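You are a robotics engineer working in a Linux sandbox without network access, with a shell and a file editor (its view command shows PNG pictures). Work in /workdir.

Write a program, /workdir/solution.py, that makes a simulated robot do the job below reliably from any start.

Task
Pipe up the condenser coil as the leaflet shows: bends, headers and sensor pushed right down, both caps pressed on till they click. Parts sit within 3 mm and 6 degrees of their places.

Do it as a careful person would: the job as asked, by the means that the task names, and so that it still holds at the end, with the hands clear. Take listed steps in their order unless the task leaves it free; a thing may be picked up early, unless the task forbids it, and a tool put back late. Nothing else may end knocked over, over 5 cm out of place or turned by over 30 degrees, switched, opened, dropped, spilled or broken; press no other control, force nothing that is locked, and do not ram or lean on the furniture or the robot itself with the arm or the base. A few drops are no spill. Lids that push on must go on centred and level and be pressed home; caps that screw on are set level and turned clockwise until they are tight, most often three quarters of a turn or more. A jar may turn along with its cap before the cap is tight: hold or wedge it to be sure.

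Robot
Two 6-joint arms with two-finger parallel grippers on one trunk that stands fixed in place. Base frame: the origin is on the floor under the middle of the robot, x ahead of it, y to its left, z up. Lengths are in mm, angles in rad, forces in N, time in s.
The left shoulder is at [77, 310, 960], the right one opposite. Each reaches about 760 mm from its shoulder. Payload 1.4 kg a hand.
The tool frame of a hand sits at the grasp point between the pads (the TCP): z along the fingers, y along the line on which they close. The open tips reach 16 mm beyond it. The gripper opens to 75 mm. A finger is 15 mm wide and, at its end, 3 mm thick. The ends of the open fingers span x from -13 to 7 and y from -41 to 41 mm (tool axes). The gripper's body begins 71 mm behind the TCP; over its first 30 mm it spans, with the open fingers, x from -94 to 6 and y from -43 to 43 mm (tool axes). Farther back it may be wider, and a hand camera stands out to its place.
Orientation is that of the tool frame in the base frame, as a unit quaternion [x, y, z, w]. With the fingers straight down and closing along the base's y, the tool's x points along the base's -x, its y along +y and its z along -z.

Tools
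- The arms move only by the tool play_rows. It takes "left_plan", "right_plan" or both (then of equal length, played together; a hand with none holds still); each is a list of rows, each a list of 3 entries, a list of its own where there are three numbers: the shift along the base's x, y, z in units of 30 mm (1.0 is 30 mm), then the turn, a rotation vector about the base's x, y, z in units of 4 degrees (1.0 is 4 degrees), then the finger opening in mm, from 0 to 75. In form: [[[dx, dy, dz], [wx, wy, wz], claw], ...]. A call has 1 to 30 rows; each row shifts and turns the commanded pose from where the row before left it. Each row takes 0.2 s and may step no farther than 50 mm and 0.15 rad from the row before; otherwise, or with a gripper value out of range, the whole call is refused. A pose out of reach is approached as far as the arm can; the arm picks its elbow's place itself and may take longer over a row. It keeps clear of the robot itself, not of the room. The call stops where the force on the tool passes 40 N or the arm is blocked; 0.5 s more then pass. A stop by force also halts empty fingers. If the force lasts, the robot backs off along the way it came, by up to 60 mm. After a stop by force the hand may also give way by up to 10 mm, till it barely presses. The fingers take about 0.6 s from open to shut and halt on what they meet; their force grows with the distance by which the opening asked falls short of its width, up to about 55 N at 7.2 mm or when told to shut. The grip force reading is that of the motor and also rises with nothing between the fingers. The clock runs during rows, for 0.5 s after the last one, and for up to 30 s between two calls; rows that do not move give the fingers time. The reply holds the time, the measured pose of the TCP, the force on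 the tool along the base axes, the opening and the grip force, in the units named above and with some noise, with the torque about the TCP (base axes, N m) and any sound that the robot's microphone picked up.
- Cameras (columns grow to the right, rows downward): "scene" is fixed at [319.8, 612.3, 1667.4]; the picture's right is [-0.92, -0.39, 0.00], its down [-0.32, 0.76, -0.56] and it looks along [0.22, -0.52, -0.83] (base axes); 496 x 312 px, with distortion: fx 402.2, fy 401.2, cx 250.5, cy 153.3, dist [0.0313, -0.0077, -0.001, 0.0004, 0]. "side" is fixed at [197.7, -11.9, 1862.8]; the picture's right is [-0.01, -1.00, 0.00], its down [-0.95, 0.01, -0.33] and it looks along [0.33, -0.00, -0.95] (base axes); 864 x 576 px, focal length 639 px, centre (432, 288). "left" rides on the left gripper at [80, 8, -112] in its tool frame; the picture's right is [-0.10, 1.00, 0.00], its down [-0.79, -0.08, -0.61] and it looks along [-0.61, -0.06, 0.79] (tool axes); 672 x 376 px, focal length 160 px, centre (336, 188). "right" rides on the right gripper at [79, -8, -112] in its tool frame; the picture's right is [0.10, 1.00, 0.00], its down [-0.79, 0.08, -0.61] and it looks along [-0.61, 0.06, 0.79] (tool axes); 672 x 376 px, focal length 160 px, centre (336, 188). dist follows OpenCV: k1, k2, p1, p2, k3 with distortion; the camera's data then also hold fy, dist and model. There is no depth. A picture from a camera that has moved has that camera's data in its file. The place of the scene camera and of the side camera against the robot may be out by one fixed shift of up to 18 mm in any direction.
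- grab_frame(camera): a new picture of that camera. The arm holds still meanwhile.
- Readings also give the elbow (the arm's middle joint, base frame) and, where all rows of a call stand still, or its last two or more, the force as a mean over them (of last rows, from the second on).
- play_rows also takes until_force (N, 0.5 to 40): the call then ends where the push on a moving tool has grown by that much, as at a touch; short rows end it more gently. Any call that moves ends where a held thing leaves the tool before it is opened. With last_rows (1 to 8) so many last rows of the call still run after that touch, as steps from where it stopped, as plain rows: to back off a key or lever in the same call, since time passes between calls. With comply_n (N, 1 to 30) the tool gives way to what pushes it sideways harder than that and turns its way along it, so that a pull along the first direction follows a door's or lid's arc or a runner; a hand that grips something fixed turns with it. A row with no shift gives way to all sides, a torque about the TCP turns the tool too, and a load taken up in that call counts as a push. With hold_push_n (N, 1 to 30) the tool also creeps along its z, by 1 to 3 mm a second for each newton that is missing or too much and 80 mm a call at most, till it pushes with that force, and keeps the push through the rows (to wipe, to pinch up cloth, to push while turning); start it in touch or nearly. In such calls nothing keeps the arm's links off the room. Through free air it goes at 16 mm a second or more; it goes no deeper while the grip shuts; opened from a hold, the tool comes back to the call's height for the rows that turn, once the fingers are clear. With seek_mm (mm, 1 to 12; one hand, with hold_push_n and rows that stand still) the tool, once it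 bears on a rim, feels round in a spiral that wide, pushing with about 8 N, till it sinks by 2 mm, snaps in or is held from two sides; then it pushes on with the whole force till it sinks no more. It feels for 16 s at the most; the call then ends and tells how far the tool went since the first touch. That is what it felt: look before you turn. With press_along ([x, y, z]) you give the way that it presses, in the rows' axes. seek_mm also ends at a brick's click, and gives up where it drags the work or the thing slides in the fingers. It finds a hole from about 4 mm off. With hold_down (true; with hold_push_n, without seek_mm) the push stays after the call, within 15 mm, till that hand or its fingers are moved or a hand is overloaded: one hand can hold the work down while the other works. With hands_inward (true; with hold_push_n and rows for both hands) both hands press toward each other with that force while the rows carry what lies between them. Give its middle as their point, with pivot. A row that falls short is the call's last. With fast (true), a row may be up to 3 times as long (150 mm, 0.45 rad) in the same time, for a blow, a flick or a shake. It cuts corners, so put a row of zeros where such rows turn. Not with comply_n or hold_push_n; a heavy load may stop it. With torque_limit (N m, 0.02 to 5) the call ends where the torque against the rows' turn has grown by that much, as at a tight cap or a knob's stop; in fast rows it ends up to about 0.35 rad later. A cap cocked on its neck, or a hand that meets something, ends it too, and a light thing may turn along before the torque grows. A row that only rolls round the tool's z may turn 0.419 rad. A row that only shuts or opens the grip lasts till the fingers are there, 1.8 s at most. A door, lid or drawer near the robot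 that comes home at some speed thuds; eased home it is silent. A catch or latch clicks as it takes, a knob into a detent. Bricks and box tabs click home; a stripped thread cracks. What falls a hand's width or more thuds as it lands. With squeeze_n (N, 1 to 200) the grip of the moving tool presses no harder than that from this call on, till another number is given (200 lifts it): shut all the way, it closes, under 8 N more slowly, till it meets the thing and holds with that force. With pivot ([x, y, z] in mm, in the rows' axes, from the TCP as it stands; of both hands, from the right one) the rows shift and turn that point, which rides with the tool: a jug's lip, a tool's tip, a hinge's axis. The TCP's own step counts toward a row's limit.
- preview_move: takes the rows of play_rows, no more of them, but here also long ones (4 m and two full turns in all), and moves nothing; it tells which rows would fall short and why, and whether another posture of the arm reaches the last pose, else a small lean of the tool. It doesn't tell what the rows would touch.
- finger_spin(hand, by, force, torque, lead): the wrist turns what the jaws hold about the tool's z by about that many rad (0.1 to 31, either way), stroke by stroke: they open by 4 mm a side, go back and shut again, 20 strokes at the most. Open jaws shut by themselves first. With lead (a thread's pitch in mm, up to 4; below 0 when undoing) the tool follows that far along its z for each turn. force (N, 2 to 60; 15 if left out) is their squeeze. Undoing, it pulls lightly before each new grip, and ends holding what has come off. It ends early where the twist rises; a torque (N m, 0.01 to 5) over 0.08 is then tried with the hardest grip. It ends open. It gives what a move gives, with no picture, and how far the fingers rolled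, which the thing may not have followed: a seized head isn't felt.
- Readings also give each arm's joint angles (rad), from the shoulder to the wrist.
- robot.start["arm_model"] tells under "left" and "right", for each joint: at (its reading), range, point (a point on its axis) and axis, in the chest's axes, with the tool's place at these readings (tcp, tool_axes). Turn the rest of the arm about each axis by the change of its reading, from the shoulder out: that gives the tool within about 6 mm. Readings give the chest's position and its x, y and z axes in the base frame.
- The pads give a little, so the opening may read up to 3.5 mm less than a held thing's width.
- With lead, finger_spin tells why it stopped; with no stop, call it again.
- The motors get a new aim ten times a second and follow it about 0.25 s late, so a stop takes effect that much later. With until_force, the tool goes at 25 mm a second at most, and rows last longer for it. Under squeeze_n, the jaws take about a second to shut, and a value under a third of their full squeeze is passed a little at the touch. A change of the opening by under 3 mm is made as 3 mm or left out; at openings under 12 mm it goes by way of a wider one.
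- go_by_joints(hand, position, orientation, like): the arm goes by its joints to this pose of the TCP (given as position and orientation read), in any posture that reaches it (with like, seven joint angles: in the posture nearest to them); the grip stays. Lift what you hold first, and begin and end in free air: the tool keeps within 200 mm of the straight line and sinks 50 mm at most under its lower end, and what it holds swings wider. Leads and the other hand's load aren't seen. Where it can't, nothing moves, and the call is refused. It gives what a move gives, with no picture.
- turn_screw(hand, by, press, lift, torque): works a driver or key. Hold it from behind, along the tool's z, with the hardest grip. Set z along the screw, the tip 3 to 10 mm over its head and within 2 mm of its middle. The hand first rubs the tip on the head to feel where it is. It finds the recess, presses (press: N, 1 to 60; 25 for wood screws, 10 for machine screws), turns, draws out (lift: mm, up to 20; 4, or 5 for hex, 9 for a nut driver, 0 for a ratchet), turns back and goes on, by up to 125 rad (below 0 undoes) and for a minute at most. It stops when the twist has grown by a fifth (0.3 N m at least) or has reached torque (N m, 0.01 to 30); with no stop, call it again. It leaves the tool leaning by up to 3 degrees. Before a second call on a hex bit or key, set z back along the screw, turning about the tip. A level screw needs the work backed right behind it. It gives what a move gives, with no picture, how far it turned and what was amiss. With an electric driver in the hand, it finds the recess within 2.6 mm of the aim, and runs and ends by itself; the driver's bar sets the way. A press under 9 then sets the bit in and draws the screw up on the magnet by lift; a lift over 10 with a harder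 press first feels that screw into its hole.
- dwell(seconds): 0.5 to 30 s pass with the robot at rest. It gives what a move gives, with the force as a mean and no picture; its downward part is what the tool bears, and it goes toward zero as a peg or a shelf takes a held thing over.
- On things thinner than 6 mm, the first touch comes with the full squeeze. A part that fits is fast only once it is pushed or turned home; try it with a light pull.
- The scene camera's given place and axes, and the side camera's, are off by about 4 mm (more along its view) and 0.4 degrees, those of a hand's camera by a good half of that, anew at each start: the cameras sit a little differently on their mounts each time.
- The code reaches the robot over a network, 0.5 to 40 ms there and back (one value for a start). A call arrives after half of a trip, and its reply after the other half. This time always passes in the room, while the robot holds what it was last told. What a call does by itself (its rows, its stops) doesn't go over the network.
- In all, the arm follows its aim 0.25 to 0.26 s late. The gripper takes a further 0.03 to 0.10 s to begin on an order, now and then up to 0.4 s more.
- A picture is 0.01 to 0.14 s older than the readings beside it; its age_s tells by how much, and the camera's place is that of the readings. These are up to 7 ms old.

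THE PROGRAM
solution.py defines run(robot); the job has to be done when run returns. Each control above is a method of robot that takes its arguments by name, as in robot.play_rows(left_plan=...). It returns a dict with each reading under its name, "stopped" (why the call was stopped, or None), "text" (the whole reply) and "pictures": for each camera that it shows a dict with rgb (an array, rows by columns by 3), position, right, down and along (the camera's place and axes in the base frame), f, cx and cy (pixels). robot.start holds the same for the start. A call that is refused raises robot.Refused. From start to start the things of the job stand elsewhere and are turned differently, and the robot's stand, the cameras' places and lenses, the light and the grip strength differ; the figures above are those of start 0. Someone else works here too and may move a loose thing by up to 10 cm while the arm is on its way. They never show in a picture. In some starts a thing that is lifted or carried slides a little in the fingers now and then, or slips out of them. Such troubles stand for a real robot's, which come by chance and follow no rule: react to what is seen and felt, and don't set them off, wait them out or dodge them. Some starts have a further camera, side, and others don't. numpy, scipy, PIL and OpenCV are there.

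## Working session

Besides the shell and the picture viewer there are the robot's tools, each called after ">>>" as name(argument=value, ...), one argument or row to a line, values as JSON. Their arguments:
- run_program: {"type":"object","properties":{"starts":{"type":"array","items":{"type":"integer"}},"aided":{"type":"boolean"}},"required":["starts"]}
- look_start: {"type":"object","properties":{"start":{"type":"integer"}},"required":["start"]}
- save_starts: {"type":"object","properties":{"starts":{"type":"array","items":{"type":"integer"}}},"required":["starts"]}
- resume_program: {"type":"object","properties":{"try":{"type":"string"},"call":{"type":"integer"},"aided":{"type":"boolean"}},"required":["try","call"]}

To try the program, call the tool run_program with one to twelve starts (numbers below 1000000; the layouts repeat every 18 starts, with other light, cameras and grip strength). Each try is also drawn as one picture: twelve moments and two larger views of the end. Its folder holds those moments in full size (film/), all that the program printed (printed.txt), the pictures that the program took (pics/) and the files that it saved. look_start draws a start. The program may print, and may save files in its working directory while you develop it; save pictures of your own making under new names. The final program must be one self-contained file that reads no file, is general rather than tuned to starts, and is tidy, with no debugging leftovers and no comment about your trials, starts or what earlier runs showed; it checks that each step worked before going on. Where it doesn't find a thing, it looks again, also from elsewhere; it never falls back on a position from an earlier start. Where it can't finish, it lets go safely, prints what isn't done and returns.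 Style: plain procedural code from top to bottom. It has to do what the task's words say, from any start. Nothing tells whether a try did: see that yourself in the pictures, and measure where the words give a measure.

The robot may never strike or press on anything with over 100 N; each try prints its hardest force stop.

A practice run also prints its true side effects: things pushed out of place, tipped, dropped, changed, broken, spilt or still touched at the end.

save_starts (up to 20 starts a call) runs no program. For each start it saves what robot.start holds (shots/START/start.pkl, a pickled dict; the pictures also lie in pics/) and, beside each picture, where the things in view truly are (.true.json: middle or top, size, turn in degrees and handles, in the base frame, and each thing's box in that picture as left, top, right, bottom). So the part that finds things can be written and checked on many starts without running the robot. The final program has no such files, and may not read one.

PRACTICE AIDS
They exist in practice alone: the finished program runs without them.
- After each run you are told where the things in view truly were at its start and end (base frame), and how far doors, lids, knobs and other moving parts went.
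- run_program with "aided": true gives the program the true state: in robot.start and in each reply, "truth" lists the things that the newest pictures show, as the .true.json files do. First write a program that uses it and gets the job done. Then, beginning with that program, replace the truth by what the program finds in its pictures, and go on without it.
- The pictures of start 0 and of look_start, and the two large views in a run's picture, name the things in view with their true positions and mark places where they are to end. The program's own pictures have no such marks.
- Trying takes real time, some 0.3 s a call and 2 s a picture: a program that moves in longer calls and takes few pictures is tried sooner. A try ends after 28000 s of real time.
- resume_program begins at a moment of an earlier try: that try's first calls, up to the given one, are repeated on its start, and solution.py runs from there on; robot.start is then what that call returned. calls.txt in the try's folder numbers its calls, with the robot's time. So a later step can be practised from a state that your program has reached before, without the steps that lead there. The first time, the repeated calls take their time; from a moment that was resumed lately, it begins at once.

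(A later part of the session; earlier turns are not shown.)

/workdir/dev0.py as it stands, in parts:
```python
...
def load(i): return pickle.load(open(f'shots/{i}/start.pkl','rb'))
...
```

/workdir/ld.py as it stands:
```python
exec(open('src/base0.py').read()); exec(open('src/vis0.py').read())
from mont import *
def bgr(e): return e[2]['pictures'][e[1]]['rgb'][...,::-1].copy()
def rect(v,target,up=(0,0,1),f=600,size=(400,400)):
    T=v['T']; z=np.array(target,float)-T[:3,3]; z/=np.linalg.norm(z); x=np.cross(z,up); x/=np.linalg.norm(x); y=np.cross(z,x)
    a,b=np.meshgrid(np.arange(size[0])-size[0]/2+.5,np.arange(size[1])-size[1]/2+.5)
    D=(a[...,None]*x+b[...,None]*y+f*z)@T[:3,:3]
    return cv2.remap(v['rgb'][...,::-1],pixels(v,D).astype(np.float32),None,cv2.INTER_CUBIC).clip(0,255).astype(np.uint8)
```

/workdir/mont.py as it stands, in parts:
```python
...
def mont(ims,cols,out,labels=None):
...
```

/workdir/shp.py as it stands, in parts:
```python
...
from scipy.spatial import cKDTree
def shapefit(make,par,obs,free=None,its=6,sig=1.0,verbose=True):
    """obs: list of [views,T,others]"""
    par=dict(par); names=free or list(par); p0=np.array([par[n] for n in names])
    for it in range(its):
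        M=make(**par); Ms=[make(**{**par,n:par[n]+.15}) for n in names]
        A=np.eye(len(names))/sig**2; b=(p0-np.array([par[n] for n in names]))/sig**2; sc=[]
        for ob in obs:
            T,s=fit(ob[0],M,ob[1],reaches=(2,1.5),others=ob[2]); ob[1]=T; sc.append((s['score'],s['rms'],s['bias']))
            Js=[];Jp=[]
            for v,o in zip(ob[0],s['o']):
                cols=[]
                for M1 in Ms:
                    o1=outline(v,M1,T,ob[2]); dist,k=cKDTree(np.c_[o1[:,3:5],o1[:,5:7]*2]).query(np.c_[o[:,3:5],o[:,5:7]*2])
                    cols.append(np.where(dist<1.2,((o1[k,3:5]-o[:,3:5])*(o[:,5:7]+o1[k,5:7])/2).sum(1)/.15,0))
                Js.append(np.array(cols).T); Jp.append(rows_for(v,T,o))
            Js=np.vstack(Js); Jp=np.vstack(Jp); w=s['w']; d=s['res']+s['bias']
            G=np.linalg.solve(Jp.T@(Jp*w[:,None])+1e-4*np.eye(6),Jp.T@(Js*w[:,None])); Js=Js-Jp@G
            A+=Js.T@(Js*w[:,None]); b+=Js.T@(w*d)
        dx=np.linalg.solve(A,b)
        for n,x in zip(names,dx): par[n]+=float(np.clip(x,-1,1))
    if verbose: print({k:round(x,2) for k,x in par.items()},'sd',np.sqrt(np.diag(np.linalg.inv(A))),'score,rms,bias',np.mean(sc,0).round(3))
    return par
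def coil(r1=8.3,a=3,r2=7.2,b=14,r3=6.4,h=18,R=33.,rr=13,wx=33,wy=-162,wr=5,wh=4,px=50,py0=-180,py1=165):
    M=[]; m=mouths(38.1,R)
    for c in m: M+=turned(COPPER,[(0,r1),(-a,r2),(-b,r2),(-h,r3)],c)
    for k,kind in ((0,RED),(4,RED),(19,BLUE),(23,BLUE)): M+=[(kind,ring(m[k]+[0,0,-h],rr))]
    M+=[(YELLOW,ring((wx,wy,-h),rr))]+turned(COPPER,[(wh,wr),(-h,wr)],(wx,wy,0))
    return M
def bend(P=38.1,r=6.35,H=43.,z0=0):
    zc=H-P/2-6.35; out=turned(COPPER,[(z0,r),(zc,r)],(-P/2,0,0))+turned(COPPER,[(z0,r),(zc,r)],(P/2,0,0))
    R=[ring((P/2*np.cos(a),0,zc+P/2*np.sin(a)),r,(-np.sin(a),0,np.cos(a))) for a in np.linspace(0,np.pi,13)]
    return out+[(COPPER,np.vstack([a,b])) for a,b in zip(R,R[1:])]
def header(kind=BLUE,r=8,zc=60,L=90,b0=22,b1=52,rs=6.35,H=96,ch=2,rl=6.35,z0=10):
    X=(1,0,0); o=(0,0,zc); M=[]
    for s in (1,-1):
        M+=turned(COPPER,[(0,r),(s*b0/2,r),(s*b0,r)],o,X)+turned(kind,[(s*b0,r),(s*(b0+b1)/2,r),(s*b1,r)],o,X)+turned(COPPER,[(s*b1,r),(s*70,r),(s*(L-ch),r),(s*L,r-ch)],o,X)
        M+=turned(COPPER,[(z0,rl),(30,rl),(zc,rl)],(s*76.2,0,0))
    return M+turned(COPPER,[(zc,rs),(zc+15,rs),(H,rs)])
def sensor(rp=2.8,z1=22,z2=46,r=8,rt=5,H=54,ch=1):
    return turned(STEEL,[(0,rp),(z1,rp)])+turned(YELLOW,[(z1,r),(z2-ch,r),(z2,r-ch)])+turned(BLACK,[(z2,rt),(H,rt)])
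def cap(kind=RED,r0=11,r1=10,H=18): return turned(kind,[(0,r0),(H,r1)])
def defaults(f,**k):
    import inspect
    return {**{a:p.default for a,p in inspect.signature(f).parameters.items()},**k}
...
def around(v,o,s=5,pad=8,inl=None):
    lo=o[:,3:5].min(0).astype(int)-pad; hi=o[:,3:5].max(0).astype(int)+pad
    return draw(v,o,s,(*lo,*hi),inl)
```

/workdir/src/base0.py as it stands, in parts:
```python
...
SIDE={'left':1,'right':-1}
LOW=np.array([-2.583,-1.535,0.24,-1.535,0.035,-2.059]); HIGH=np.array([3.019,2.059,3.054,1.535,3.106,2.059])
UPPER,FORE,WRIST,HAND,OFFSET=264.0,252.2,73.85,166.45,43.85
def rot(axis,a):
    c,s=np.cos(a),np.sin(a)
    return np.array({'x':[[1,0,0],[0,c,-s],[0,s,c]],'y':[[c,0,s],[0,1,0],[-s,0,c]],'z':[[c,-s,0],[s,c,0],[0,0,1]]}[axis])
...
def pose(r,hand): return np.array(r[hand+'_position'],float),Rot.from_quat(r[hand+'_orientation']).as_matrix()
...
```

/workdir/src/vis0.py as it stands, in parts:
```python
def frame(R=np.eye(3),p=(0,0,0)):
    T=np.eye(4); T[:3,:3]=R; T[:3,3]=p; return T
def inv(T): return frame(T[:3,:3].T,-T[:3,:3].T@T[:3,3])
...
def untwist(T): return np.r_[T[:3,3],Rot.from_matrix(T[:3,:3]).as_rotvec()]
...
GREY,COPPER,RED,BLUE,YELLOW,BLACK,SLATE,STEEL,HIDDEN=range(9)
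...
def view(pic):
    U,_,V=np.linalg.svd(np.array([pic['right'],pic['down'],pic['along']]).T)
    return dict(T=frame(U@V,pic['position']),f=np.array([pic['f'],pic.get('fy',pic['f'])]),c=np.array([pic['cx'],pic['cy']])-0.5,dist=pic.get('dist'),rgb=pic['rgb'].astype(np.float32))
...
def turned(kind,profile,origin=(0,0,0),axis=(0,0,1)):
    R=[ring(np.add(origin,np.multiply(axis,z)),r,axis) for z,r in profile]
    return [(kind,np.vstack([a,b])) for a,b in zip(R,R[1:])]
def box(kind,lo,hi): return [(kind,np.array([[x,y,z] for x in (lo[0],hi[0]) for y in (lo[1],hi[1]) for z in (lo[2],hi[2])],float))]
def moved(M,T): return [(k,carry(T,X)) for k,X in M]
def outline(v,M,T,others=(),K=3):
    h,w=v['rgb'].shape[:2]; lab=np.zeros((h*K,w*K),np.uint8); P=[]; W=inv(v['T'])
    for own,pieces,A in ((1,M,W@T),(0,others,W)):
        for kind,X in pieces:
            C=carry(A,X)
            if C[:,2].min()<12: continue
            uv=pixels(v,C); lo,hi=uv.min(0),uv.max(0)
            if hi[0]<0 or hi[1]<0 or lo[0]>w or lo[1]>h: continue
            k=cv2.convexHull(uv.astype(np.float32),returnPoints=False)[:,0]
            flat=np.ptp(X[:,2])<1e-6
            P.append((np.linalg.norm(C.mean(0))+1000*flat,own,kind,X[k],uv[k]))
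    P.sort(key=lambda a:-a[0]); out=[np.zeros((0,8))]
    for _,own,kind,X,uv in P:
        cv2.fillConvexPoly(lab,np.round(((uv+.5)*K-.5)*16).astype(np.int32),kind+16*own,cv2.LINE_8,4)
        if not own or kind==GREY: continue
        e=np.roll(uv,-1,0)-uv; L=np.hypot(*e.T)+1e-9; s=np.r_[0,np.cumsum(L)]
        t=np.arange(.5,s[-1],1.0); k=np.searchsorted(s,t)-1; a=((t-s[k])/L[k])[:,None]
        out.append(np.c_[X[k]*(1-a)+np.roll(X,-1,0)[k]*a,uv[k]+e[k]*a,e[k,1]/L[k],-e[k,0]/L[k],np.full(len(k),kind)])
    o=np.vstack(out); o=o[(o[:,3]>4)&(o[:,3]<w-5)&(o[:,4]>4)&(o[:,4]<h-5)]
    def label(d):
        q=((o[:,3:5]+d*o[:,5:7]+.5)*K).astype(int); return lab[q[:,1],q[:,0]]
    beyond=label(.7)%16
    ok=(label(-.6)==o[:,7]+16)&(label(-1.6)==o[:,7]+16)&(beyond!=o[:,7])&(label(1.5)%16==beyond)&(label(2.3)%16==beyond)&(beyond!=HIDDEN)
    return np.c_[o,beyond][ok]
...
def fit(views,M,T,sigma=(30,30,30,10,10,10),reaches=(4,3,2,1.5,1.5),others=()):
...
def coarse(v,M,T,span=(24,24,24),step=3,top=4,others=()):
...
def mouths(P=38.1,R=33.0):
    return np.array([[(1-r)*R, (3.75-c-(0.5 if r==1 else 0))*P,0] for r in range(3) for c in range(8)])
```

View /workdir/v/a.png

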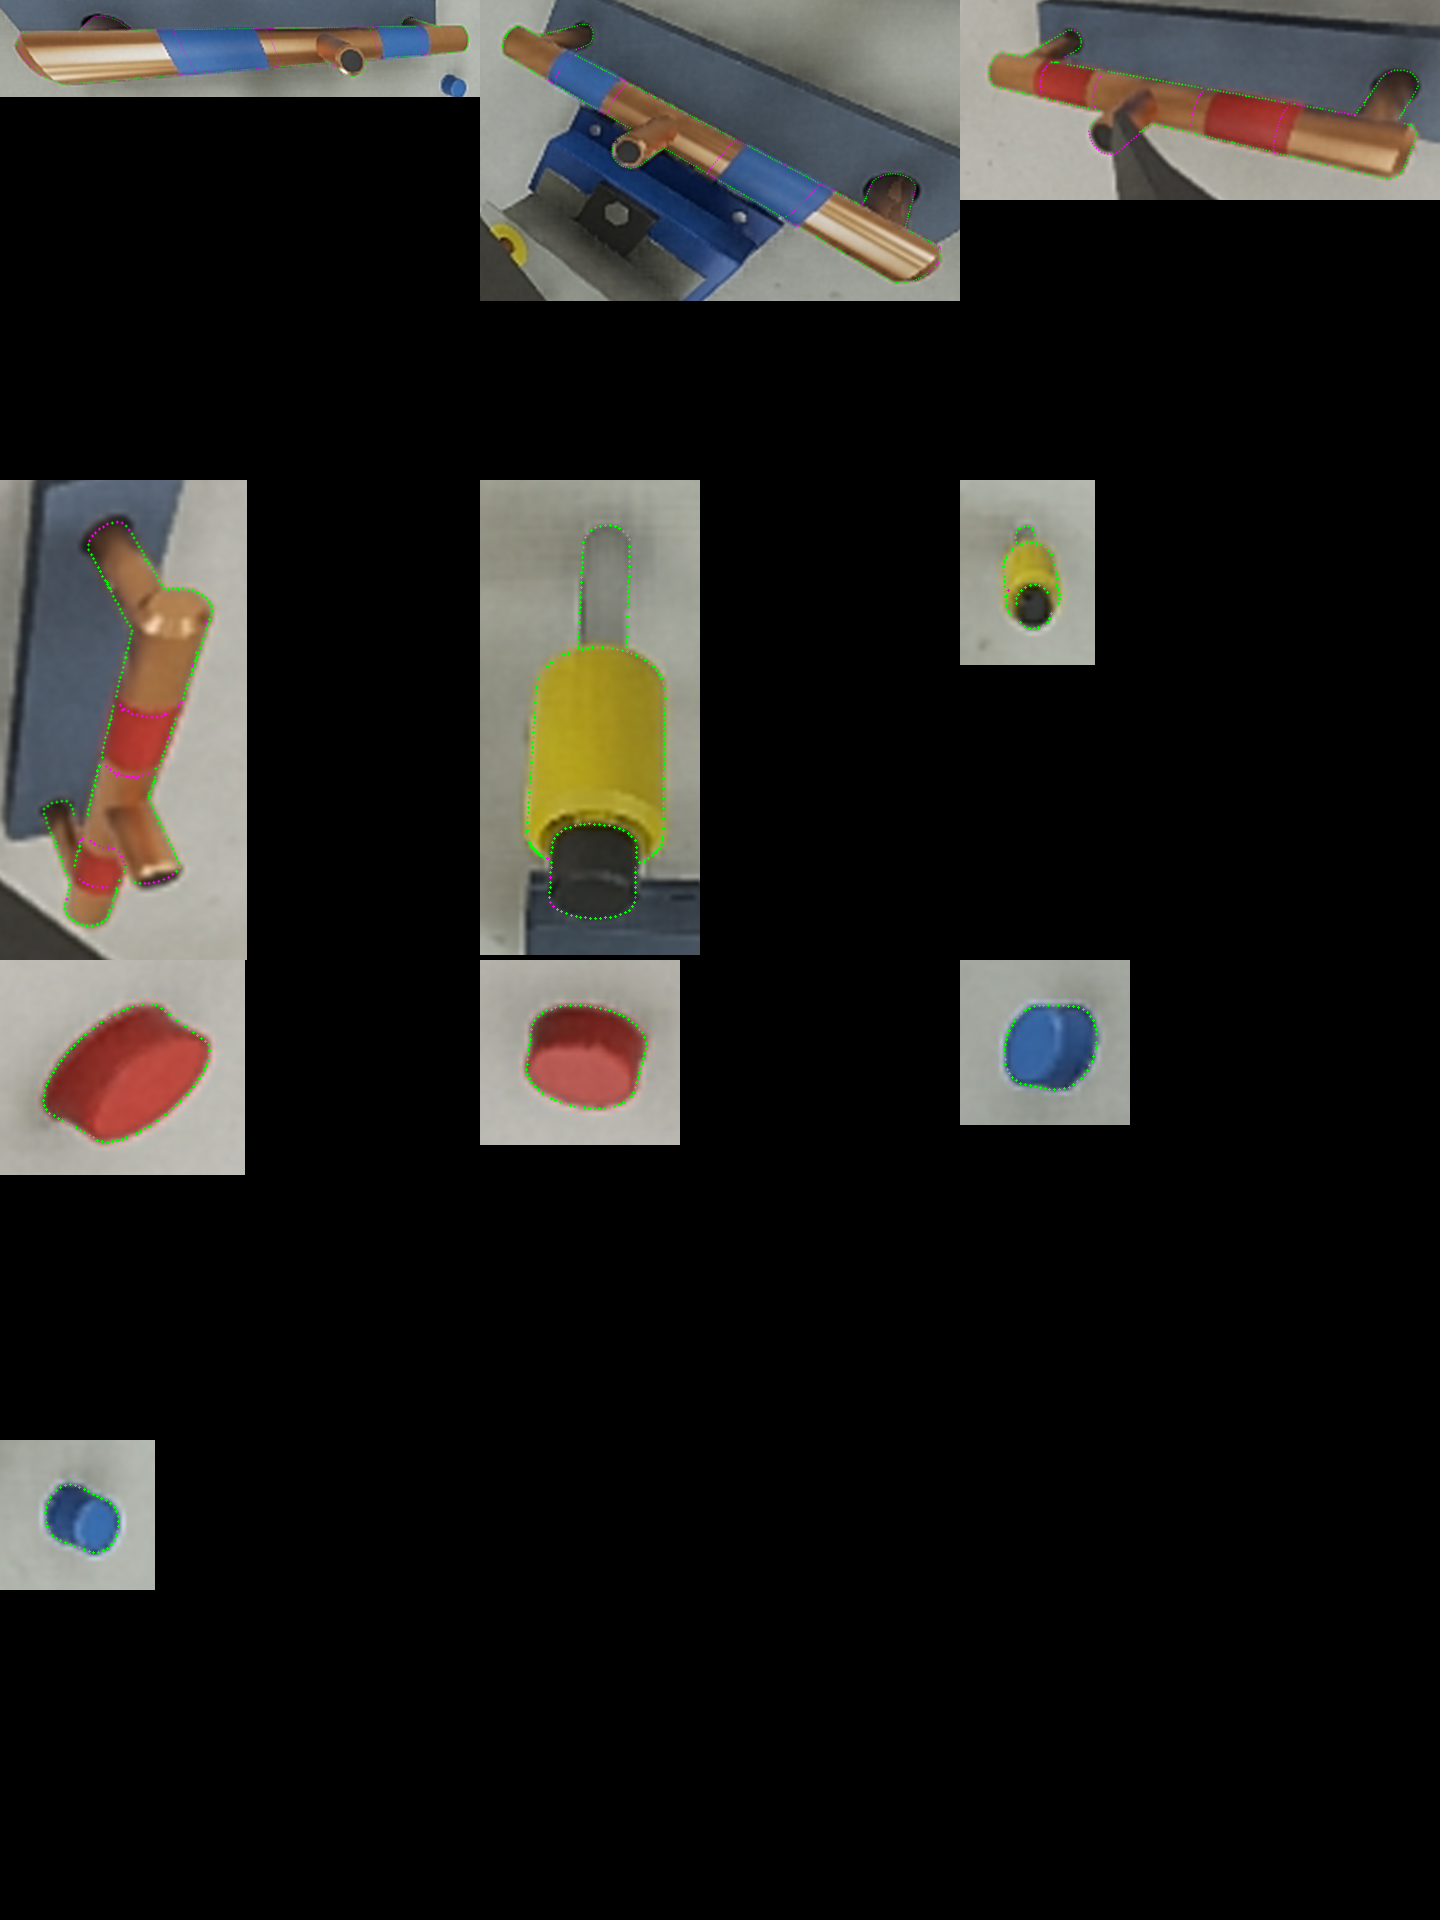

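```bash
cd /workdir; cat >> shp.py <<'E'
def fingers(w=75,zt=16,f0=4,f1=6,f2=6,b0=-5,b1=-20,b2=-45,b3=-70,t0=3,t1=7,t2=16,t3=28,g0=0,g1=0,u0=3,u1=5,u2=10,u3=14,zb=-52,kind=BLACK):
    st=[(zt,f0,b0,t0,u0,g0),(0,f1,b1,t1,u1,(g0*3+g1)/4),(-28,(f1+f2)/2,b2,t2,u2,(g0+2*g1)/3),(zb,f2,b3,t3,u3,g1)]; M=[]
    for s in (1,-1):
        R=[np.array([[f,s*(w/2+g),z],[f,s*(w/2+g+t),z],[b,s*(w/2+g+u),z],[b,s*(w/2+g),z]]) for z,f,b,t,u,g in st]
        M+=[(kind,np.vstack([a,b])) for a,b in zip(R,R[1:])]
    return M
def gripper(w=75,**k):
    return fingers(w,**k)+box(HIDDEN,(-94,-43,-90),(6,43,-60))+box(HIDDEN,(-100,-w/2-30,-62),(6,w/2+30,-53))+turned(HIDDEN,[(-85,30),(-150,30)],(-44,0,0))
E
cat > t2.py <<'E'
exec(open('shp.py').read())
L=pickle.load(open('runs/004_start0/log.pkl','rb'))
obs=[];W=[]
for e in L:
    if e[1] not in('left','right') or e[0] not in ('g0','g1','g2','g3','g4','g5','sens0','hdr0','hdr4','pressed'): continue
    h='left' if e[0][0]=='g' else e[1]
    v=view(e[2]['pictures'][e[1]]); p,R=pose(e[4],h); w=e[4][h+'_width']; T=frame(R,p)
    if e[0][0]=='g':
        c=[fit([v],gripper(w),T1,(30,30,30,3,3,3),reaches=(6,5,4,4,3,3,2,2)) for T1 in coarse(v,gripper(w),T)]
        T1,s=max(c,key=lambda a:a[1]['score'])
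    else: T1,s=fit([v],gripper(w),T,(2,2,2,.3,.3,.3),reaches=(5,4,3,3,2,2))
    print(e[0],w,round(s['score'],2),untwist(inv(T)@T1)*[1,1,1,57,57,57]); obs.append([[v],T1,()]); W.append(w)
ims=[]
for ob,w in zip(obs,W):
    o=outline(ob[0][0],gripper(w),ob[1]); im=around(ob[0][0],o,5,12); f=min(360/im.shape[1],300/im.shape[0]); ims.append(cv2.resize((255*(im/255.)**.7).astype(np.uint8),None,fx=f,fy=f,interpolation=cv2.INTER_AREA))
mont(ims,4,'v/a.png')
E
time python3 t2.py
```

```text
sens0 75.0 0.24 [-3.46 -0.71 -0.69  0.53 -0.05 -0.17]
hdr0 19.9 0.27 [-5.4  -0.48 -1.34 -0.22  0.12  0.14]
hdr4 19.9 0.3 [-4.26 -1.42 -0.18  0.39 -0.06 -0.08]
g0 75.0 0.4 [-4.64 17.31 -2.78 -1.66  0.13 -4.15]
g1 0.0 0.41 [-4.62 20.14 -1.69 -1.91 -0.24  1.29]
g2 0.0 0.38 [13.26 15.07 -3.41  0.02  0.98  0.68]
g3 74.8 0.44 [11.66  8.27 -3.06  2.6  -0.61 -5.01]
g4 30.0 0.48 [-16.89   3.4   -1.7   -0.81  -0.23  -6.17]
g5 30.0 0.45 [-16.84  -2.75  -2.73   1.44   1.64   0.94]
pressed 0.0 0.27 [-3.73 -2.46 -0.12  0.2   0.21 -0.12]
pressed 0.0 0.24 [-2.8  -2.7  -0.41  0.22  0.2  -0.14]
real	0m5.108s
user	0m4.659s
sys	0m0.679s
```

View /workdir/v/a.png

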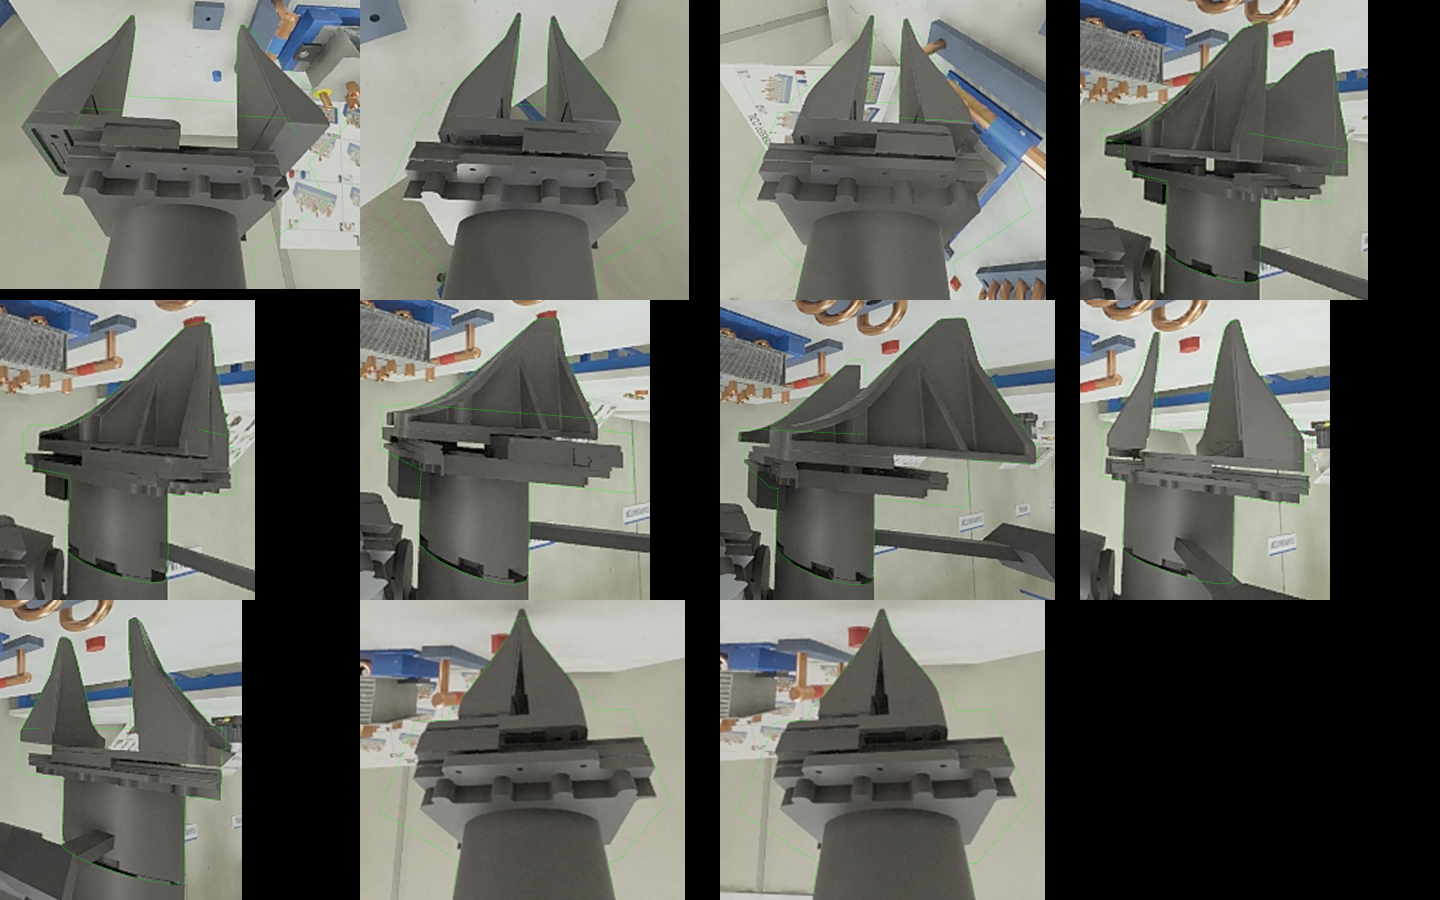

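```bash
cd /workdir; sed -i 's/if not own or kind==GREY: continue/if not own or kind in (GREY,HIDDEN): continue/' src/vis0.py
python3 - <<'E'
s=open('shp.py').read()
s=s.replace("""        M=make(**par); Ms=[make(**{**par,n:par[n]+.15}) for n in names]
""","")
s=s.replace("""            T,s=fit(ob[0],M,ob[1],reaches=(2,1.5),others=ob[2]); ob[1]=T;""","""            kw=ob[3] if len(ob)>3 else {}
            M=make(**{**par,**kw}); Ms=[make(**{**par,**kw,n:par[n]+.15}) for n in names]
            T,s=fit(ob[0],M,ob[1],*ob[4:5],reaches=(RE+.5,RE),others=ob[2]); ob[1]=T;""")
s=s.replace("+1e-4*np.eye(6)","+(np.diag(1/np.r_[ob[4][:3],np.radians(ob[4][3:])]**2) if len(ob)>4 else 1e-4*np.eye(6))")
s=s.replace("def shapefit","RE=1.5\ndef shapefit")
s=s.replace("box(HIDDEN,(-100,-w/2-30,-62),(6,w/2+30,-53))","box(HIDDEN,(-100,-w/2-30,-62),(6,w/2+30,-51))")
open('shp.py','w').write(s)
s=open('t2.py').read()
s=s.replace("obs.append([[v],T1,()])","obs.append([[v],T1,(),dict(w=w)] if e[0][0]=='g' else [[v],T,(),dict(w=w),(.001,)*6])")
s=s.replace("ims=[]","""par=defaults(fingers); fr=[k for k in par if k not in('w','kind','zb')]
for RE in (3.5,2.5,1.5): par=shapefit(gripper,par,obs,fr,sig=2,its=4)
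ims=[]""").replace("outline(ob[0][0],gripper(w),ob[1])","outline(ob[0][0],gripper(**{**par,'w':w}),ob[1])").replace("mont(ims,4","mont([ims[k] for k in (0,1,3,6,7,9)],3")
s=s.replace("print(e[0],w,round(s['score'],2),untwist(inv(T)@T1)*[1,1,1,57,57,57]); ","")
open('t2.py','w').write(s)
E
time python3 t2.py
```

```text
{'w': 75, 'zt': 15.72, 'f0': 3.54, 'f1': 4.51, 'f2': 6.95, 'b0': -6.62, 'b1': -20.05, 'b2': -43.91, 'b3': -69.89, 't0': 3.67, 't1': 6.31, 't2': 15.25, 't3': 26.22, 'g0': 0.21, 'g1': 0.79, 'u0': 3.88, 'u1': 5.49, 'u2': 11.1, 'u3': 15.48, 'zb': -52, 'kind': 5} sd [0.48 0.51 0.42 0.59 0.71 0.63 0.92 1.41 0.51 0.36 0.36 0.61 0.2  0.39 0.7  0.8  1.1  1.3 ] score,rms,bias [ 0.46  0.29 -0.04]
{'w': 75, 'zt': 15.89, 'f0': 3.09, 'f1': 4.35, 'f2': 7.17, 'b0': -7.44, 'b1': -20.51, 'b2': -43.23, 'b3': -69.36, 't0': 3.82, 't1': 5.71, 't2': 14.68, 't3': 24.82, 'g0': 0.23, 'g1': 1.86, 'u0': 3.95, 'u1': 5.93, 'u2': 11.96, 'u3': 16.17, 'zb': -52, 'kind': 5} sd [0.31 0.39 0.28 0.53 0.52 0.43 0.31 0.7  0.34 0.28 0.32 0.55 0.15 0.25 0.37 0.41 0.69 0.96] score,rms,bias [ 0.51  0.29 -0.02]
{'w': 75, 'zt': 16.49, 'f0': 2.91, 'f1': 4.4, 'f2': 7.32, 'b0': -8.08, 'b1': -21.35, 'b2': -43.35, 'b3': -68.47, 't0': 3.7, 't1': 5.58, 't2': 14.41, 't3': 24.11, 'g0': 0.41, 'g1': 2.33, 'u0': 3.84, 'u1': 5.77, 'u2': 12.06, 'u3': 17.05, 'zb': -52, 'kind': 5} sd [0.3  0.37 0.29 0.44 0.42 0.42 0.51 0.87 0.28 0.23 0.27 0.44 0.11 0.18 0.28 0.31 0.53 0.73] score,rms,bias [ 0.54  0.28 -0.01]
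real	0m10.782s
user	0m10.532s
sys	0m0.572s
```

View /workdir/v/a.png

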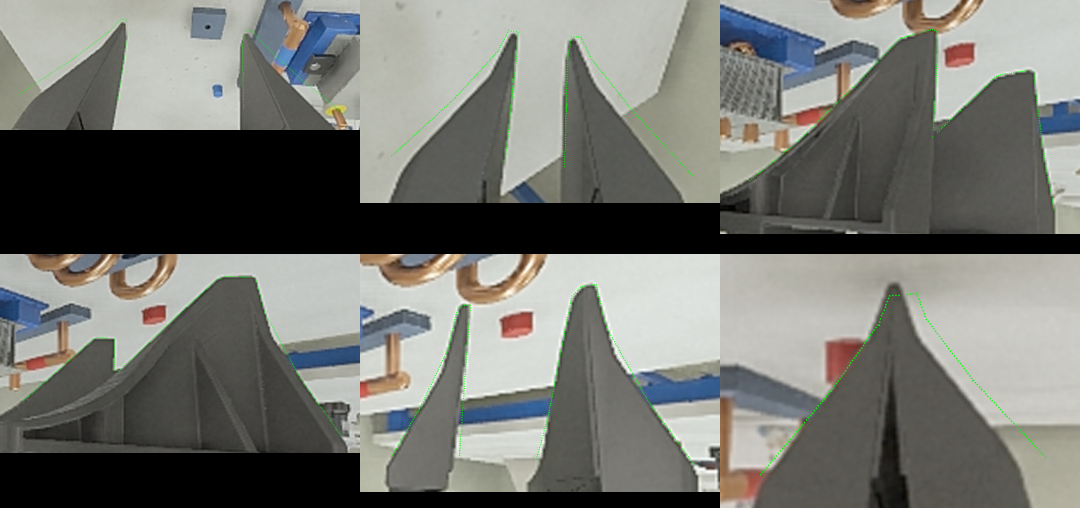

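```bash
cd /workdir; cat > pl.py <<'E'
exec(open('shp.py').read())
import json,glob
def truth(i):
    T={}
    for f in glob.glob(f'shots/{i}/pics/*.true.json'):
        for t in json.load(open(f))['things']: T[(t['name'],tuple(t['centre']))]=t
    return list(T.values())
def ikv(hand,T):
    s=SIDE[hand]; R=T[...,:3,:3]; w=T[...,:3,3]-R@[OFFSET,0,HAND]-[60,300*s,960.]
    az=np.arctan2(w[...,1],w[...,0]); c,n=np.cos(az)[...,None],np.sin(az)[...,None]
    m0=c*R[...,0,:]+n*R[...,1,:]; m1=c*R[...,1,:]-n*R[...,0,:]
    f=np.arctan2(m0[...,2],R[...,2,2])%(2*np.pi); b=-np.arcsin(np.clip(m1[...,2],-1,1)); c=np.arctan2(m1[...,0],m1[...,1])
    r=np.hypot(w[...,0],w[...,1])-20-WRIST*np.sin(f); h=w[...,2]-WRIST*np.cos(f); d=np.hypot(r,h)
    e=np.arccos(np.clip((d*d-UPPER**2-FORE**2)/(2*UPPER*FORE),-1,1))
    q2=np.arctan2(r,h)-np.arctan2(FORE*np.sin(e),UPPER+FORE*np.cos(e))
    q=np.stack([-s*az,q2,e+0.24,f-q2-e-0.24,np.pi/2-s*b,-s*c],-1)
    lim=np.degrees(np.minimum(q-LOW,HIGH-q))[...,[0,1,3,4,5]].min(-1)
    return q,np.minimum(UPPER+FORE-d,lim)
def skin(w):
    P=[]
    Z=[16,0,-28,-52,-60]
    for z in np.r_[16:-20:-4,-20:-61:-8]:
        f,b,t,u=[np.interp(-z,-np.array(Z),a) for a in ([3,4.5,6,7,7],[-8,-21,-43,-70,-94],[3,5.5,13,24,26],[3,5.5,10,16,16])]
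        for a in np.linspace(0,1,int((f-b)/8)+2):
            for y in (0,t+(u-t)*a):
                for s in (1,-1): P.append([f+(b-f)*a,s*(w/2+y),z])
    P+=[[x,y,z] for x in np.linspace(-94,6,9) for y in np.linspace(-43,43,8) for z in (-68,-85) if z==-68 or x in(-94,6) or abs(y)==43]
    P+=[[-44+30*np.cos(a),30*np.sin(a),z] for a in np.arange(0,6.28,.52) for z in (-105,-130,-160,-190)]
    P+=[[x,4,-125+dz] for x in range(-10,80,10) for dz in (-5,5)]
    A=np.array([[0,1,0],[-.79,0,-.61],[-.61,0,.79]])
    P+=[np.array([80,0,-112])+np.array([a,b,c])@A for a in (-23,0,23) for b in (-15,0,15) for c in (-30,-15,0)]
    return np.array(P)
X0,Y0,CELL=250,-650,2.
def relief(pieces,table=740):
    H=np.full((350,650),table,np.float32)
    for _,X in sorted(pieces,key=lambda p:p[1][:,2].max()):
        uv=((X[:,1::-1]-[Y0,X0])/CELL*16).astype(np.int32); cv2.fillConvexPoly(H,cv2.convexHull(uv),float(X[:,2].max()),cv2.LINE_8,4)
    return [(c,cv2.dilate(H,cv2.getStructuringElement(cv2.MORPH_ELLIPSE,(c+1,c+1)))+c) for c in (0,2,4,6,8,12)]
def clearance(H,T,P):
    W=np.einsum('nij,kj->nki',T[:,:3,:3],P)+T[:,None,:3,3]
    i=np.clip(np.round((W[...,0]-X0)/CELL).astype(int),0,349); j=np.clip(np.round((W[...,1]-Y0)/CELL).astype(int),0,649)
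    out=np.full(len(T),-5.)
    for c,h in H: out[(W[...,2]>h[i,j]).all(1)]=c
    return out
def layout(i):
    t=truth(i); d={}
    # true coil from side-camera estimate, shifted by that camera's error
    c=json.load(open('coil0.json'))[str(i)]; d['coil']=at(c[0],c[1],855)
    d['bends']=sorted([at(*a['centre'][:2],a['foot_top_z'][0],a['yaw']) for a in t if a['name']=='copper coil bend'],key=lambda T:-T[1,3])
    for a in t:
        for k in ('inlet','outlet','red','blue','yellow'):
            if a['name'].startswith(k): d[k]=at(*a['centre'][:2],a['foot_top_z'][0],a['yaw'])
    return d
MOD=dict(bend=bend(),inlet=header(RED,9.5,rs=7.9),outlet=header(),red=cap(),blue=cap(BLUE,9,8),yellow=sensor())
COIL=coil(8.9,wy=-163.5,wr=5.5,wh=5.5)+box(GREY,(-52,-182,-115),(52,170,-18))+box(GREY,(-65,-210,-115),(65,200,-90))
PAIRS=[(1,2),(5,6),(9,10),(13,14),(17,18),(21,22),(8,16),(3,11),(12,20),(7,15)]
def seat(a,b,depth=11):
    m=mouths(); d=m[b]-m[a]; return at(*((m[a]+m[b])/2)[:2],-depth,np.degrees(np.arctan2(d[1],d[0])))
def tube_grasps(pts,amax=60,bmax=65,step=5):
    G=[];I=[]
    for p in pts:
      for a in range(-amax,amax+1,step):
        for b in range(-bmax,bmax+1,step):
            for fl in (0,1):
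                R=rot('z',np.pi*fl)@rot('x',np.radians(a))@rot('y',np.pi-np.radians(b))
                G.append(frame(R,np.array(p)-R@[-4,0,7])); I.append((p[0],a,b,fl))
    return np.array(G),np.array(I)
def up(z): return frame(p=(0,0,z))
E
cat > t3.py <<'E'
exec(open('pl.py').read())
for name,ab in (('inlet',(0,4)),('outlet',(19,23))):
  G,I=tube_grasps([(s,0,60) for s in (-75,-60,-45,-30,30,45,60,75)],70,75)
  for i in range(18):
    d=layout(i); C=d['coil']; h='left' if name=='inlet' else 'right'
    base=moved(COIL,C)+sum([moved(MOD['bend'],C@seat(*p)) for p in PAIRS],[])+sum([moved(MOD[k],d[k]) for k in ('red','blue','yellow')],[])+moved(box(SLATE,(-97,-22,-5),(97,22,10)),d[name])
    if name=='outlet': base+=moved(MOD['inlet'],C@seat(0,4))
    H=relief(base); out=[]
    for fl in (0,180):
        A=d[name]@G; B=C@seat(*ab)@at(0,0,0,fl)@G
        m=np.min([ikv(h,A)[1],ikv(h,up(25)@A)[1],ikv(h,B)[1],ikv(h,up(25)@B)[1]],0)
        k=np.where(m>-30)[0]; c=np.minimum(clearance(H,A[k],skin(35)),clearance(H,B[k],skin(30)))
        tilt=np.degrees(np.arccos(-G[k,2,2]))
        sc=np.minimum(m[k],10)*3+np.minimum(c,6)*10-tilt*.5-abs(I[k,0])*.1
        if len(k): j=sc.argmax(); out.append((sc[j],I[k[j]].tolist(),'m',round(m[k[j]]),'c',c[j],'tilt',round(tilt[j])))
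    print(name,i,max(out)[1:] if out else None)
E
time python3 t3.py | sed 's/np.float64//'
```

```text
inlet 0 ([-75, 40, 60, 0], 'm', 15, 'c', (8.0), 'tilt', 67)
inlet 1 ([-45, 25, 20, 0], 'm', 16, 'c', (6.0), 'tilt', 32)
inlet 2 ([-60, 40, 25, 0], 'm', 19, 'c', (12.0), 'tilt', 46)
inlet 3 ([-60, 40, 20, 0], 'm', 12, 'c', (8.0), 'tilt', 44)
inlet 4 ([-60, 35, 35, 0], 'm', 13, 'c', (8.0), 'tilt', 48)
inlet 5 ([-60, 35, 20, 0], 'm', 13, 'c', (12.0), 'tilt', 40)
inlet 6 ([-60, 35, 35, 0], 'm', 13, 'c', (12.0), 'tilt', 48)
inlet 7 ([-60, 35, 20, 0], 'm', 16, 'c', (8.0), 'tilt', 40)
inlet 8 ([-60, 40, 35, 0], 'm', 23, 'c', (8.0), 'tilt', 51)
inlet 9 ([-45, 35, 25, 0], 'm', 10, 'c', (6.0), 'tilt', 42)
inlet 10 ([-60, 40, 15, 0], 'm', 11, 'c', (12.0), 'tilt', 42)
inlet 11 ([-45, 35, 25, 0], 'm', 20, 'c', (6.0), 'tilt', 42)
inlet 12 ([-45, 30, 5, 0], 'm', 17, 'c', (6.0), 'tilt', 30)
inlet 13 ([-60, 35, 25, 0], 'm', 12, 'c', (8.0), 'tilt', 42)
inlet 14 ([-45, 30, 25, 0], 'm', 8, 'c', (6.0), 'tilt', 38)
inlet 15 ([-45, 35, 25, 0], 'm', 30, 'c', (6.0), 'tilt', 42)
inlet 16 ([-60, 25, 30, 0], 'm', 11, 'c', (12.0), 'tilt', 38)
inlet 17 ([-45, 30, 5, 0], 'm', 14, 'c', (6.0), 'tilt', 30)
outlet 0 ([-45, -25, 30, 0], 'm', 10, 'c', (6.0), 'tilt', 38)
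outlet 1 ([-75, -15, 10, 0], 'm', 10, 'c', (12.0), 'tilt', 18)
outlet 2 ([-60, -25, 25, 0], 'm', 17, 'c', (8.0), 'tilt', 35)
outlet 3 ([-60, -25, 20, 0], 'm', 12, 'c', (12.0), 'tilt', 32)
outlet 4 ([-75, -25, 30, 0], 'm', 10, 'c', (12.0), 'tilt', 38)
outlet 5 ([-45, -25, 20, 0], 'm', 17, 'c', (6.0), 'tilt', 32)
outlet 6 ([-45, -25, 25, 0], 'm', 14, 'c', (6.0), 'tilt', 35)
outlet 7 ([-45, -20, 45, 0], 'm', 13, 'c', (6.0), 'tilt', 48)
outlet 8 ([-75, -30, 25, 0], 'm', 13, 'c', (12.0), 'tilt', 38)
outlet 9 ([-75, -30, 30, 0], 'm', 12, 'c', (6.0), 'tilt', 41)
outlet 10 ([-75, -20, 45, 0], 'm', 17, 'c', (6.0), 'tilt', 48)
outlet 11 ([-60, -30, 25, 0], 'm', 15, 'c', (12.0), 'tilt', 38)
outlet 12 ([-60, -15, 20, 0], 'm', 13, 'c', (12.0), 'tilt', 25)
outlet 13 ([-45, -20, 20, 0], 'm', 17, 'c', (6.0), 'tilt', 28)
outlet 14 ([-60, -25, 35, 0], 'm', 15, 'c', (12.0), 'tilt', 42)
outlet 15 ([-60, -25, 35, 0], 'm', 14, 'c', (12.0), 'tilt', 42)
outlet 16 ([-45, -10, 40, 0], 'm', 15, 'c', (8.0), 'tilt', 41)
outlet 17 ([-60, -20, 15, 0], 'm', 21, 'c', (12.0), 'tilt', 25)
real	0m26.120s
user	0m25.500s
sys	0m0.672s
```

```bash
cd /workdir; cat > t3.py <<'E'
exec(open('pl.py').read())
G,I=tube_grasps([(0,0,36.65)],60,60)
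tilt=np.degrees(np.arccos(-G[:,2,2]))
for i in range(18):
    d=layout(i); C=d['coil']; left=list(d['bends']); placed=[]
    rack=[b for b in left if b[2,3]>742]; Rk=rack[0].copy(); Rk[:3,3]=np.mean([b[:3,3] for b in rack],0)
    base=moved(COIL,C)+sum([moved(MOD[k],d[k]) for k in ('red','blue','yellow','inlet','outlet')],[])+moved(box(SLATE,(-34,-230,-5),(34,230,10)),Rk)
    line=[]
    for pr in PAIRS:
        best=[]
        Hp=relief(base+placed)
        for k,b in enumerate(left):
            ins=[j for j,x in enumerate(left) if x[2,3]>742]
            if b[2,3]>742 and k not in (ins[0],ins[-1]): continue
            H=relief(base+sum([moved(MOD['bend'],x) for x in left if x is not b],[]))
            for h in SIDE:
              for fl in (0,180):
                A=b@G; B=C@seat(*pr)@at(0,0,0,fl)@G
                m=np.min([ikv(h,A)[1],ikv(h,up(20)@A)[1],ikv(h,B)[1],ikv(h,up(25)@B)[1]],0)
                j=np.where(m>0)[0]
                if not len(j): continue
                c=np.minimum(clearance(H,A[j],skin(28)),clearance(Hp,B[j],skin(22)))
                a_,b_=abs(I[j,1]),abs(I[j,2])
                sc=np.minimum(m[j],10)*3+np.minimum(c,6)*10-tilt[j]*.3-a_*b_*.02+(30 if b[2,3]<742 else 0)
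                n=sc.argmax(); best.append((sc[n],k,h,I[j[n]],m[j[n]],c[n]))
        if not best: line.append('NONE'); left.pop(0); continue
        s,k,h,g,m,c=max(best,key=lambda a:a[0]); b=left.pop(k); placed+=moved(MOD['bend'],C@seat(*pr))
        line.append('%s%s%d,%d m%d c%d'%(h[0],'*' if b[2,3]<742 else ' ',g[1],g[2],min(m,20),c))
    print(i,' | '.join(line),flush=True)
E
time python3 t3.py
```

```text
0 l*-35,0 m18 c8 | r 55,0 m11 c6 | l -30,5 m13 c8 | r 50,0 m9 c6 | l -20,0 m16 c8 | l -60,0 m10 c6 | l 0,35 m20 c8 | l -5,60 m11 c6 | l 0,45 m20 c8 | r 0,50 m20 c8
1 l*50,0 m19 c8 | r 35,0 m9 c6 | l -20,-10 m10 c8 | r -20,15 m17 c6 | l 15,10 m16 c6 | r -20,10 m11 c6 | l 0,25 m20 c8 | r 0,45 m20 c8 | l 0,40 m20 c8 | r 0,30 m15 c8
2 l -45,0 m14 c8 | r 45,10 m10 c6 | l -35,0 m10 c8 | r 35,0 m12 c8 | l -30,0 m10 c8 | r 25,-5 m10 c8 | l 0,40 m20 c8 | r 0,60 m20 c8 | l 0,50 m10 c8 | r 0,45 m14 c8
3 l*55,0 m20 c8 | r 45,0 m13 c8 | l -40,0 m10 c8 | r 35,5 m11 c8 | l -30,0 m9 c8 | r 30,0 m9 c8 | l 0,40 m19 c8 | r 0,60 m20 c8 | l 0,55 m20 c8 | r 0,45 m13 c8
4 l -30,0 m9 c8 | r*60,10 m6 c8 | l -25,0 m16 c8 | l -60,5 m10 c6 | l 20,5 m14 c6 | l -60,5 m10 c6 | l 0,30 m10 c8 | l 0,55 m11 c8 | l 0,40 m20 c8 | r 0,50 m19 c8
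5 l -55,20 m9 c6 | r 40,0 m11 c8 | l -30,0 m10 c8 | r 30,0 m10 c8 | l -25,0 m10 c8 | r 25,-5 m8 c8 | l 0,35 m18 c8 | r 0,55 m14 c8 | l 0,45 m10 c8 | r 0,45 m20 c8
6 l*45,0 m14 c8 | r 45,0 m11 c8 | l -35,0 m12 c8 | r 35,0 m10 c8 | l -25,0 m12 c8 | r 50,0 m10 c6 | l 0,35 m14 c8 | r 0,60 m19 c8 | l 0,45 m9 c8 | r 0,45 m16 c8
7 l -35,0 m17 c8 | l -55,0 m9 c6 | l -30,0 m14 c8 | r 45,0 m8 c8 | l -20,0 m14 c8 | r 60,0 m11 c6 | l 0,35 m20 c8 | r 0,60 m10 c8 | l 0,45 m20 c8 | r 0,45 m15 c8
8 l -40,0 m17 c8 | r 50,0 m10 c6 | l -35,0 m15 c8 | r 45,0 m9 c8 | l -25,0 m15 c8 | r 55,0 m10 c6 | l 0,40 m20 c8 | l -25,45 m13 c6 | l 0,50 m20 c8 | r 0,50 m15 c8
9 l*-35,0 m8 c8 | l -50,0 m11 c6 | l -30,0 m18 c8 | l -55,0 m10 c6 | l -20,0 m10 c8 | l -55,0 m10 c6 | l 0,35 m13 c8 | l -5,60 m17 c6 | l 0,45 m20 c8 | r 0,55 m20 c8
10 r 60,0 m3 c6 | r 45,5 m12 c6 | l -35,0 m9 c6 | l -60,0 m6 c6 | l -30,0 m9 c8 | r -20,40 m12 c8 | l 0,40 m20 c8 | r 0,55 m11 c8 | l 0,50 m11 c8 | r 0,45 m18 c8
11 l -35,5 m16 c8 | l -50,5 m8 c6 | l -30,0 m17 c6 | l -55,0 m9 c6 | l -20,0 m18 c8 | l -55,0 m9 c6 | l 0,35 m20 c8 | l 0,60 m10 c8 | l 0,40 m14 c8 | r 0,50 m17 c8
12 l*-25,0 m13 c8 | r*50,0 m9 c8 | l -20,0 m10 c8 | r -15,40 m15 c6 | l 15,10 m19 c6 | r -20,15 m15 c6 | l 0,25 m20 c8 | r 0,50 m20 c8 | l 0,35 m15 c8 | r 0,35 m20 c8
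13 r*60,0 m9 c6 | r 35,0 m14 c8 | l -55,0 m10 c6 | r 25,0 m13 c8 | l -55,0 m10 c6 | r 20,0 m11 c8 | l 0,35 m13 c8 | r 0,50 m20 c8 | l 0,50 m12 c8 | r 0,40 m20 c8
14 l*-40,0 m12 c8 | r 60,0 m10 c6 | l -25,0 m16 c8 | r 60,0 m10 c6 | l 20,0 m10 c6 | l -55,0 m10 c6 | l 0,30 m11 c8 | l 0,55 m9 c8 | l 0,40 m20 c8 | r 0,50 m20 c8
15 l*30,35 m14 c8 | r 60,0 m10 c6 | l -25,5 m14 c8 | r 60,0 m10 c6 | l -15,0 m8 c6 | l 30,10 m10 c8 | l 0,30 m12 c8 | l 0,55 m13 c8 | l 0,40 m20 c8 | r 0,50 m12 c8
16 l -30,0 m9 c8 | r 30,0 m10 c8 | l -25,-5 m8 c6 | r 20,0 m10 c8 | l -15,-5 m8 c6 | r -20,10 m11 c6 | l 0,30 m20 c8 | r 0,45 m16 c8 | l 0,40 m9 c8 | r 0,35 m20 c8
17 l*-25,0 m11 c6 | r 50,0 m10 c6 | l -20,0 m10 c8 | r 50,0 m10 c6 | l -10,-5 m13 c8 | r -10,35 m10 c8 | l 0,25 m18 c8 | r 0,50 m18 c8 | l 0,35 m12 c8 | r 0,40 m18 c8
real	0m33.281s
user	0m32.971s
sys	0m0.248s
```

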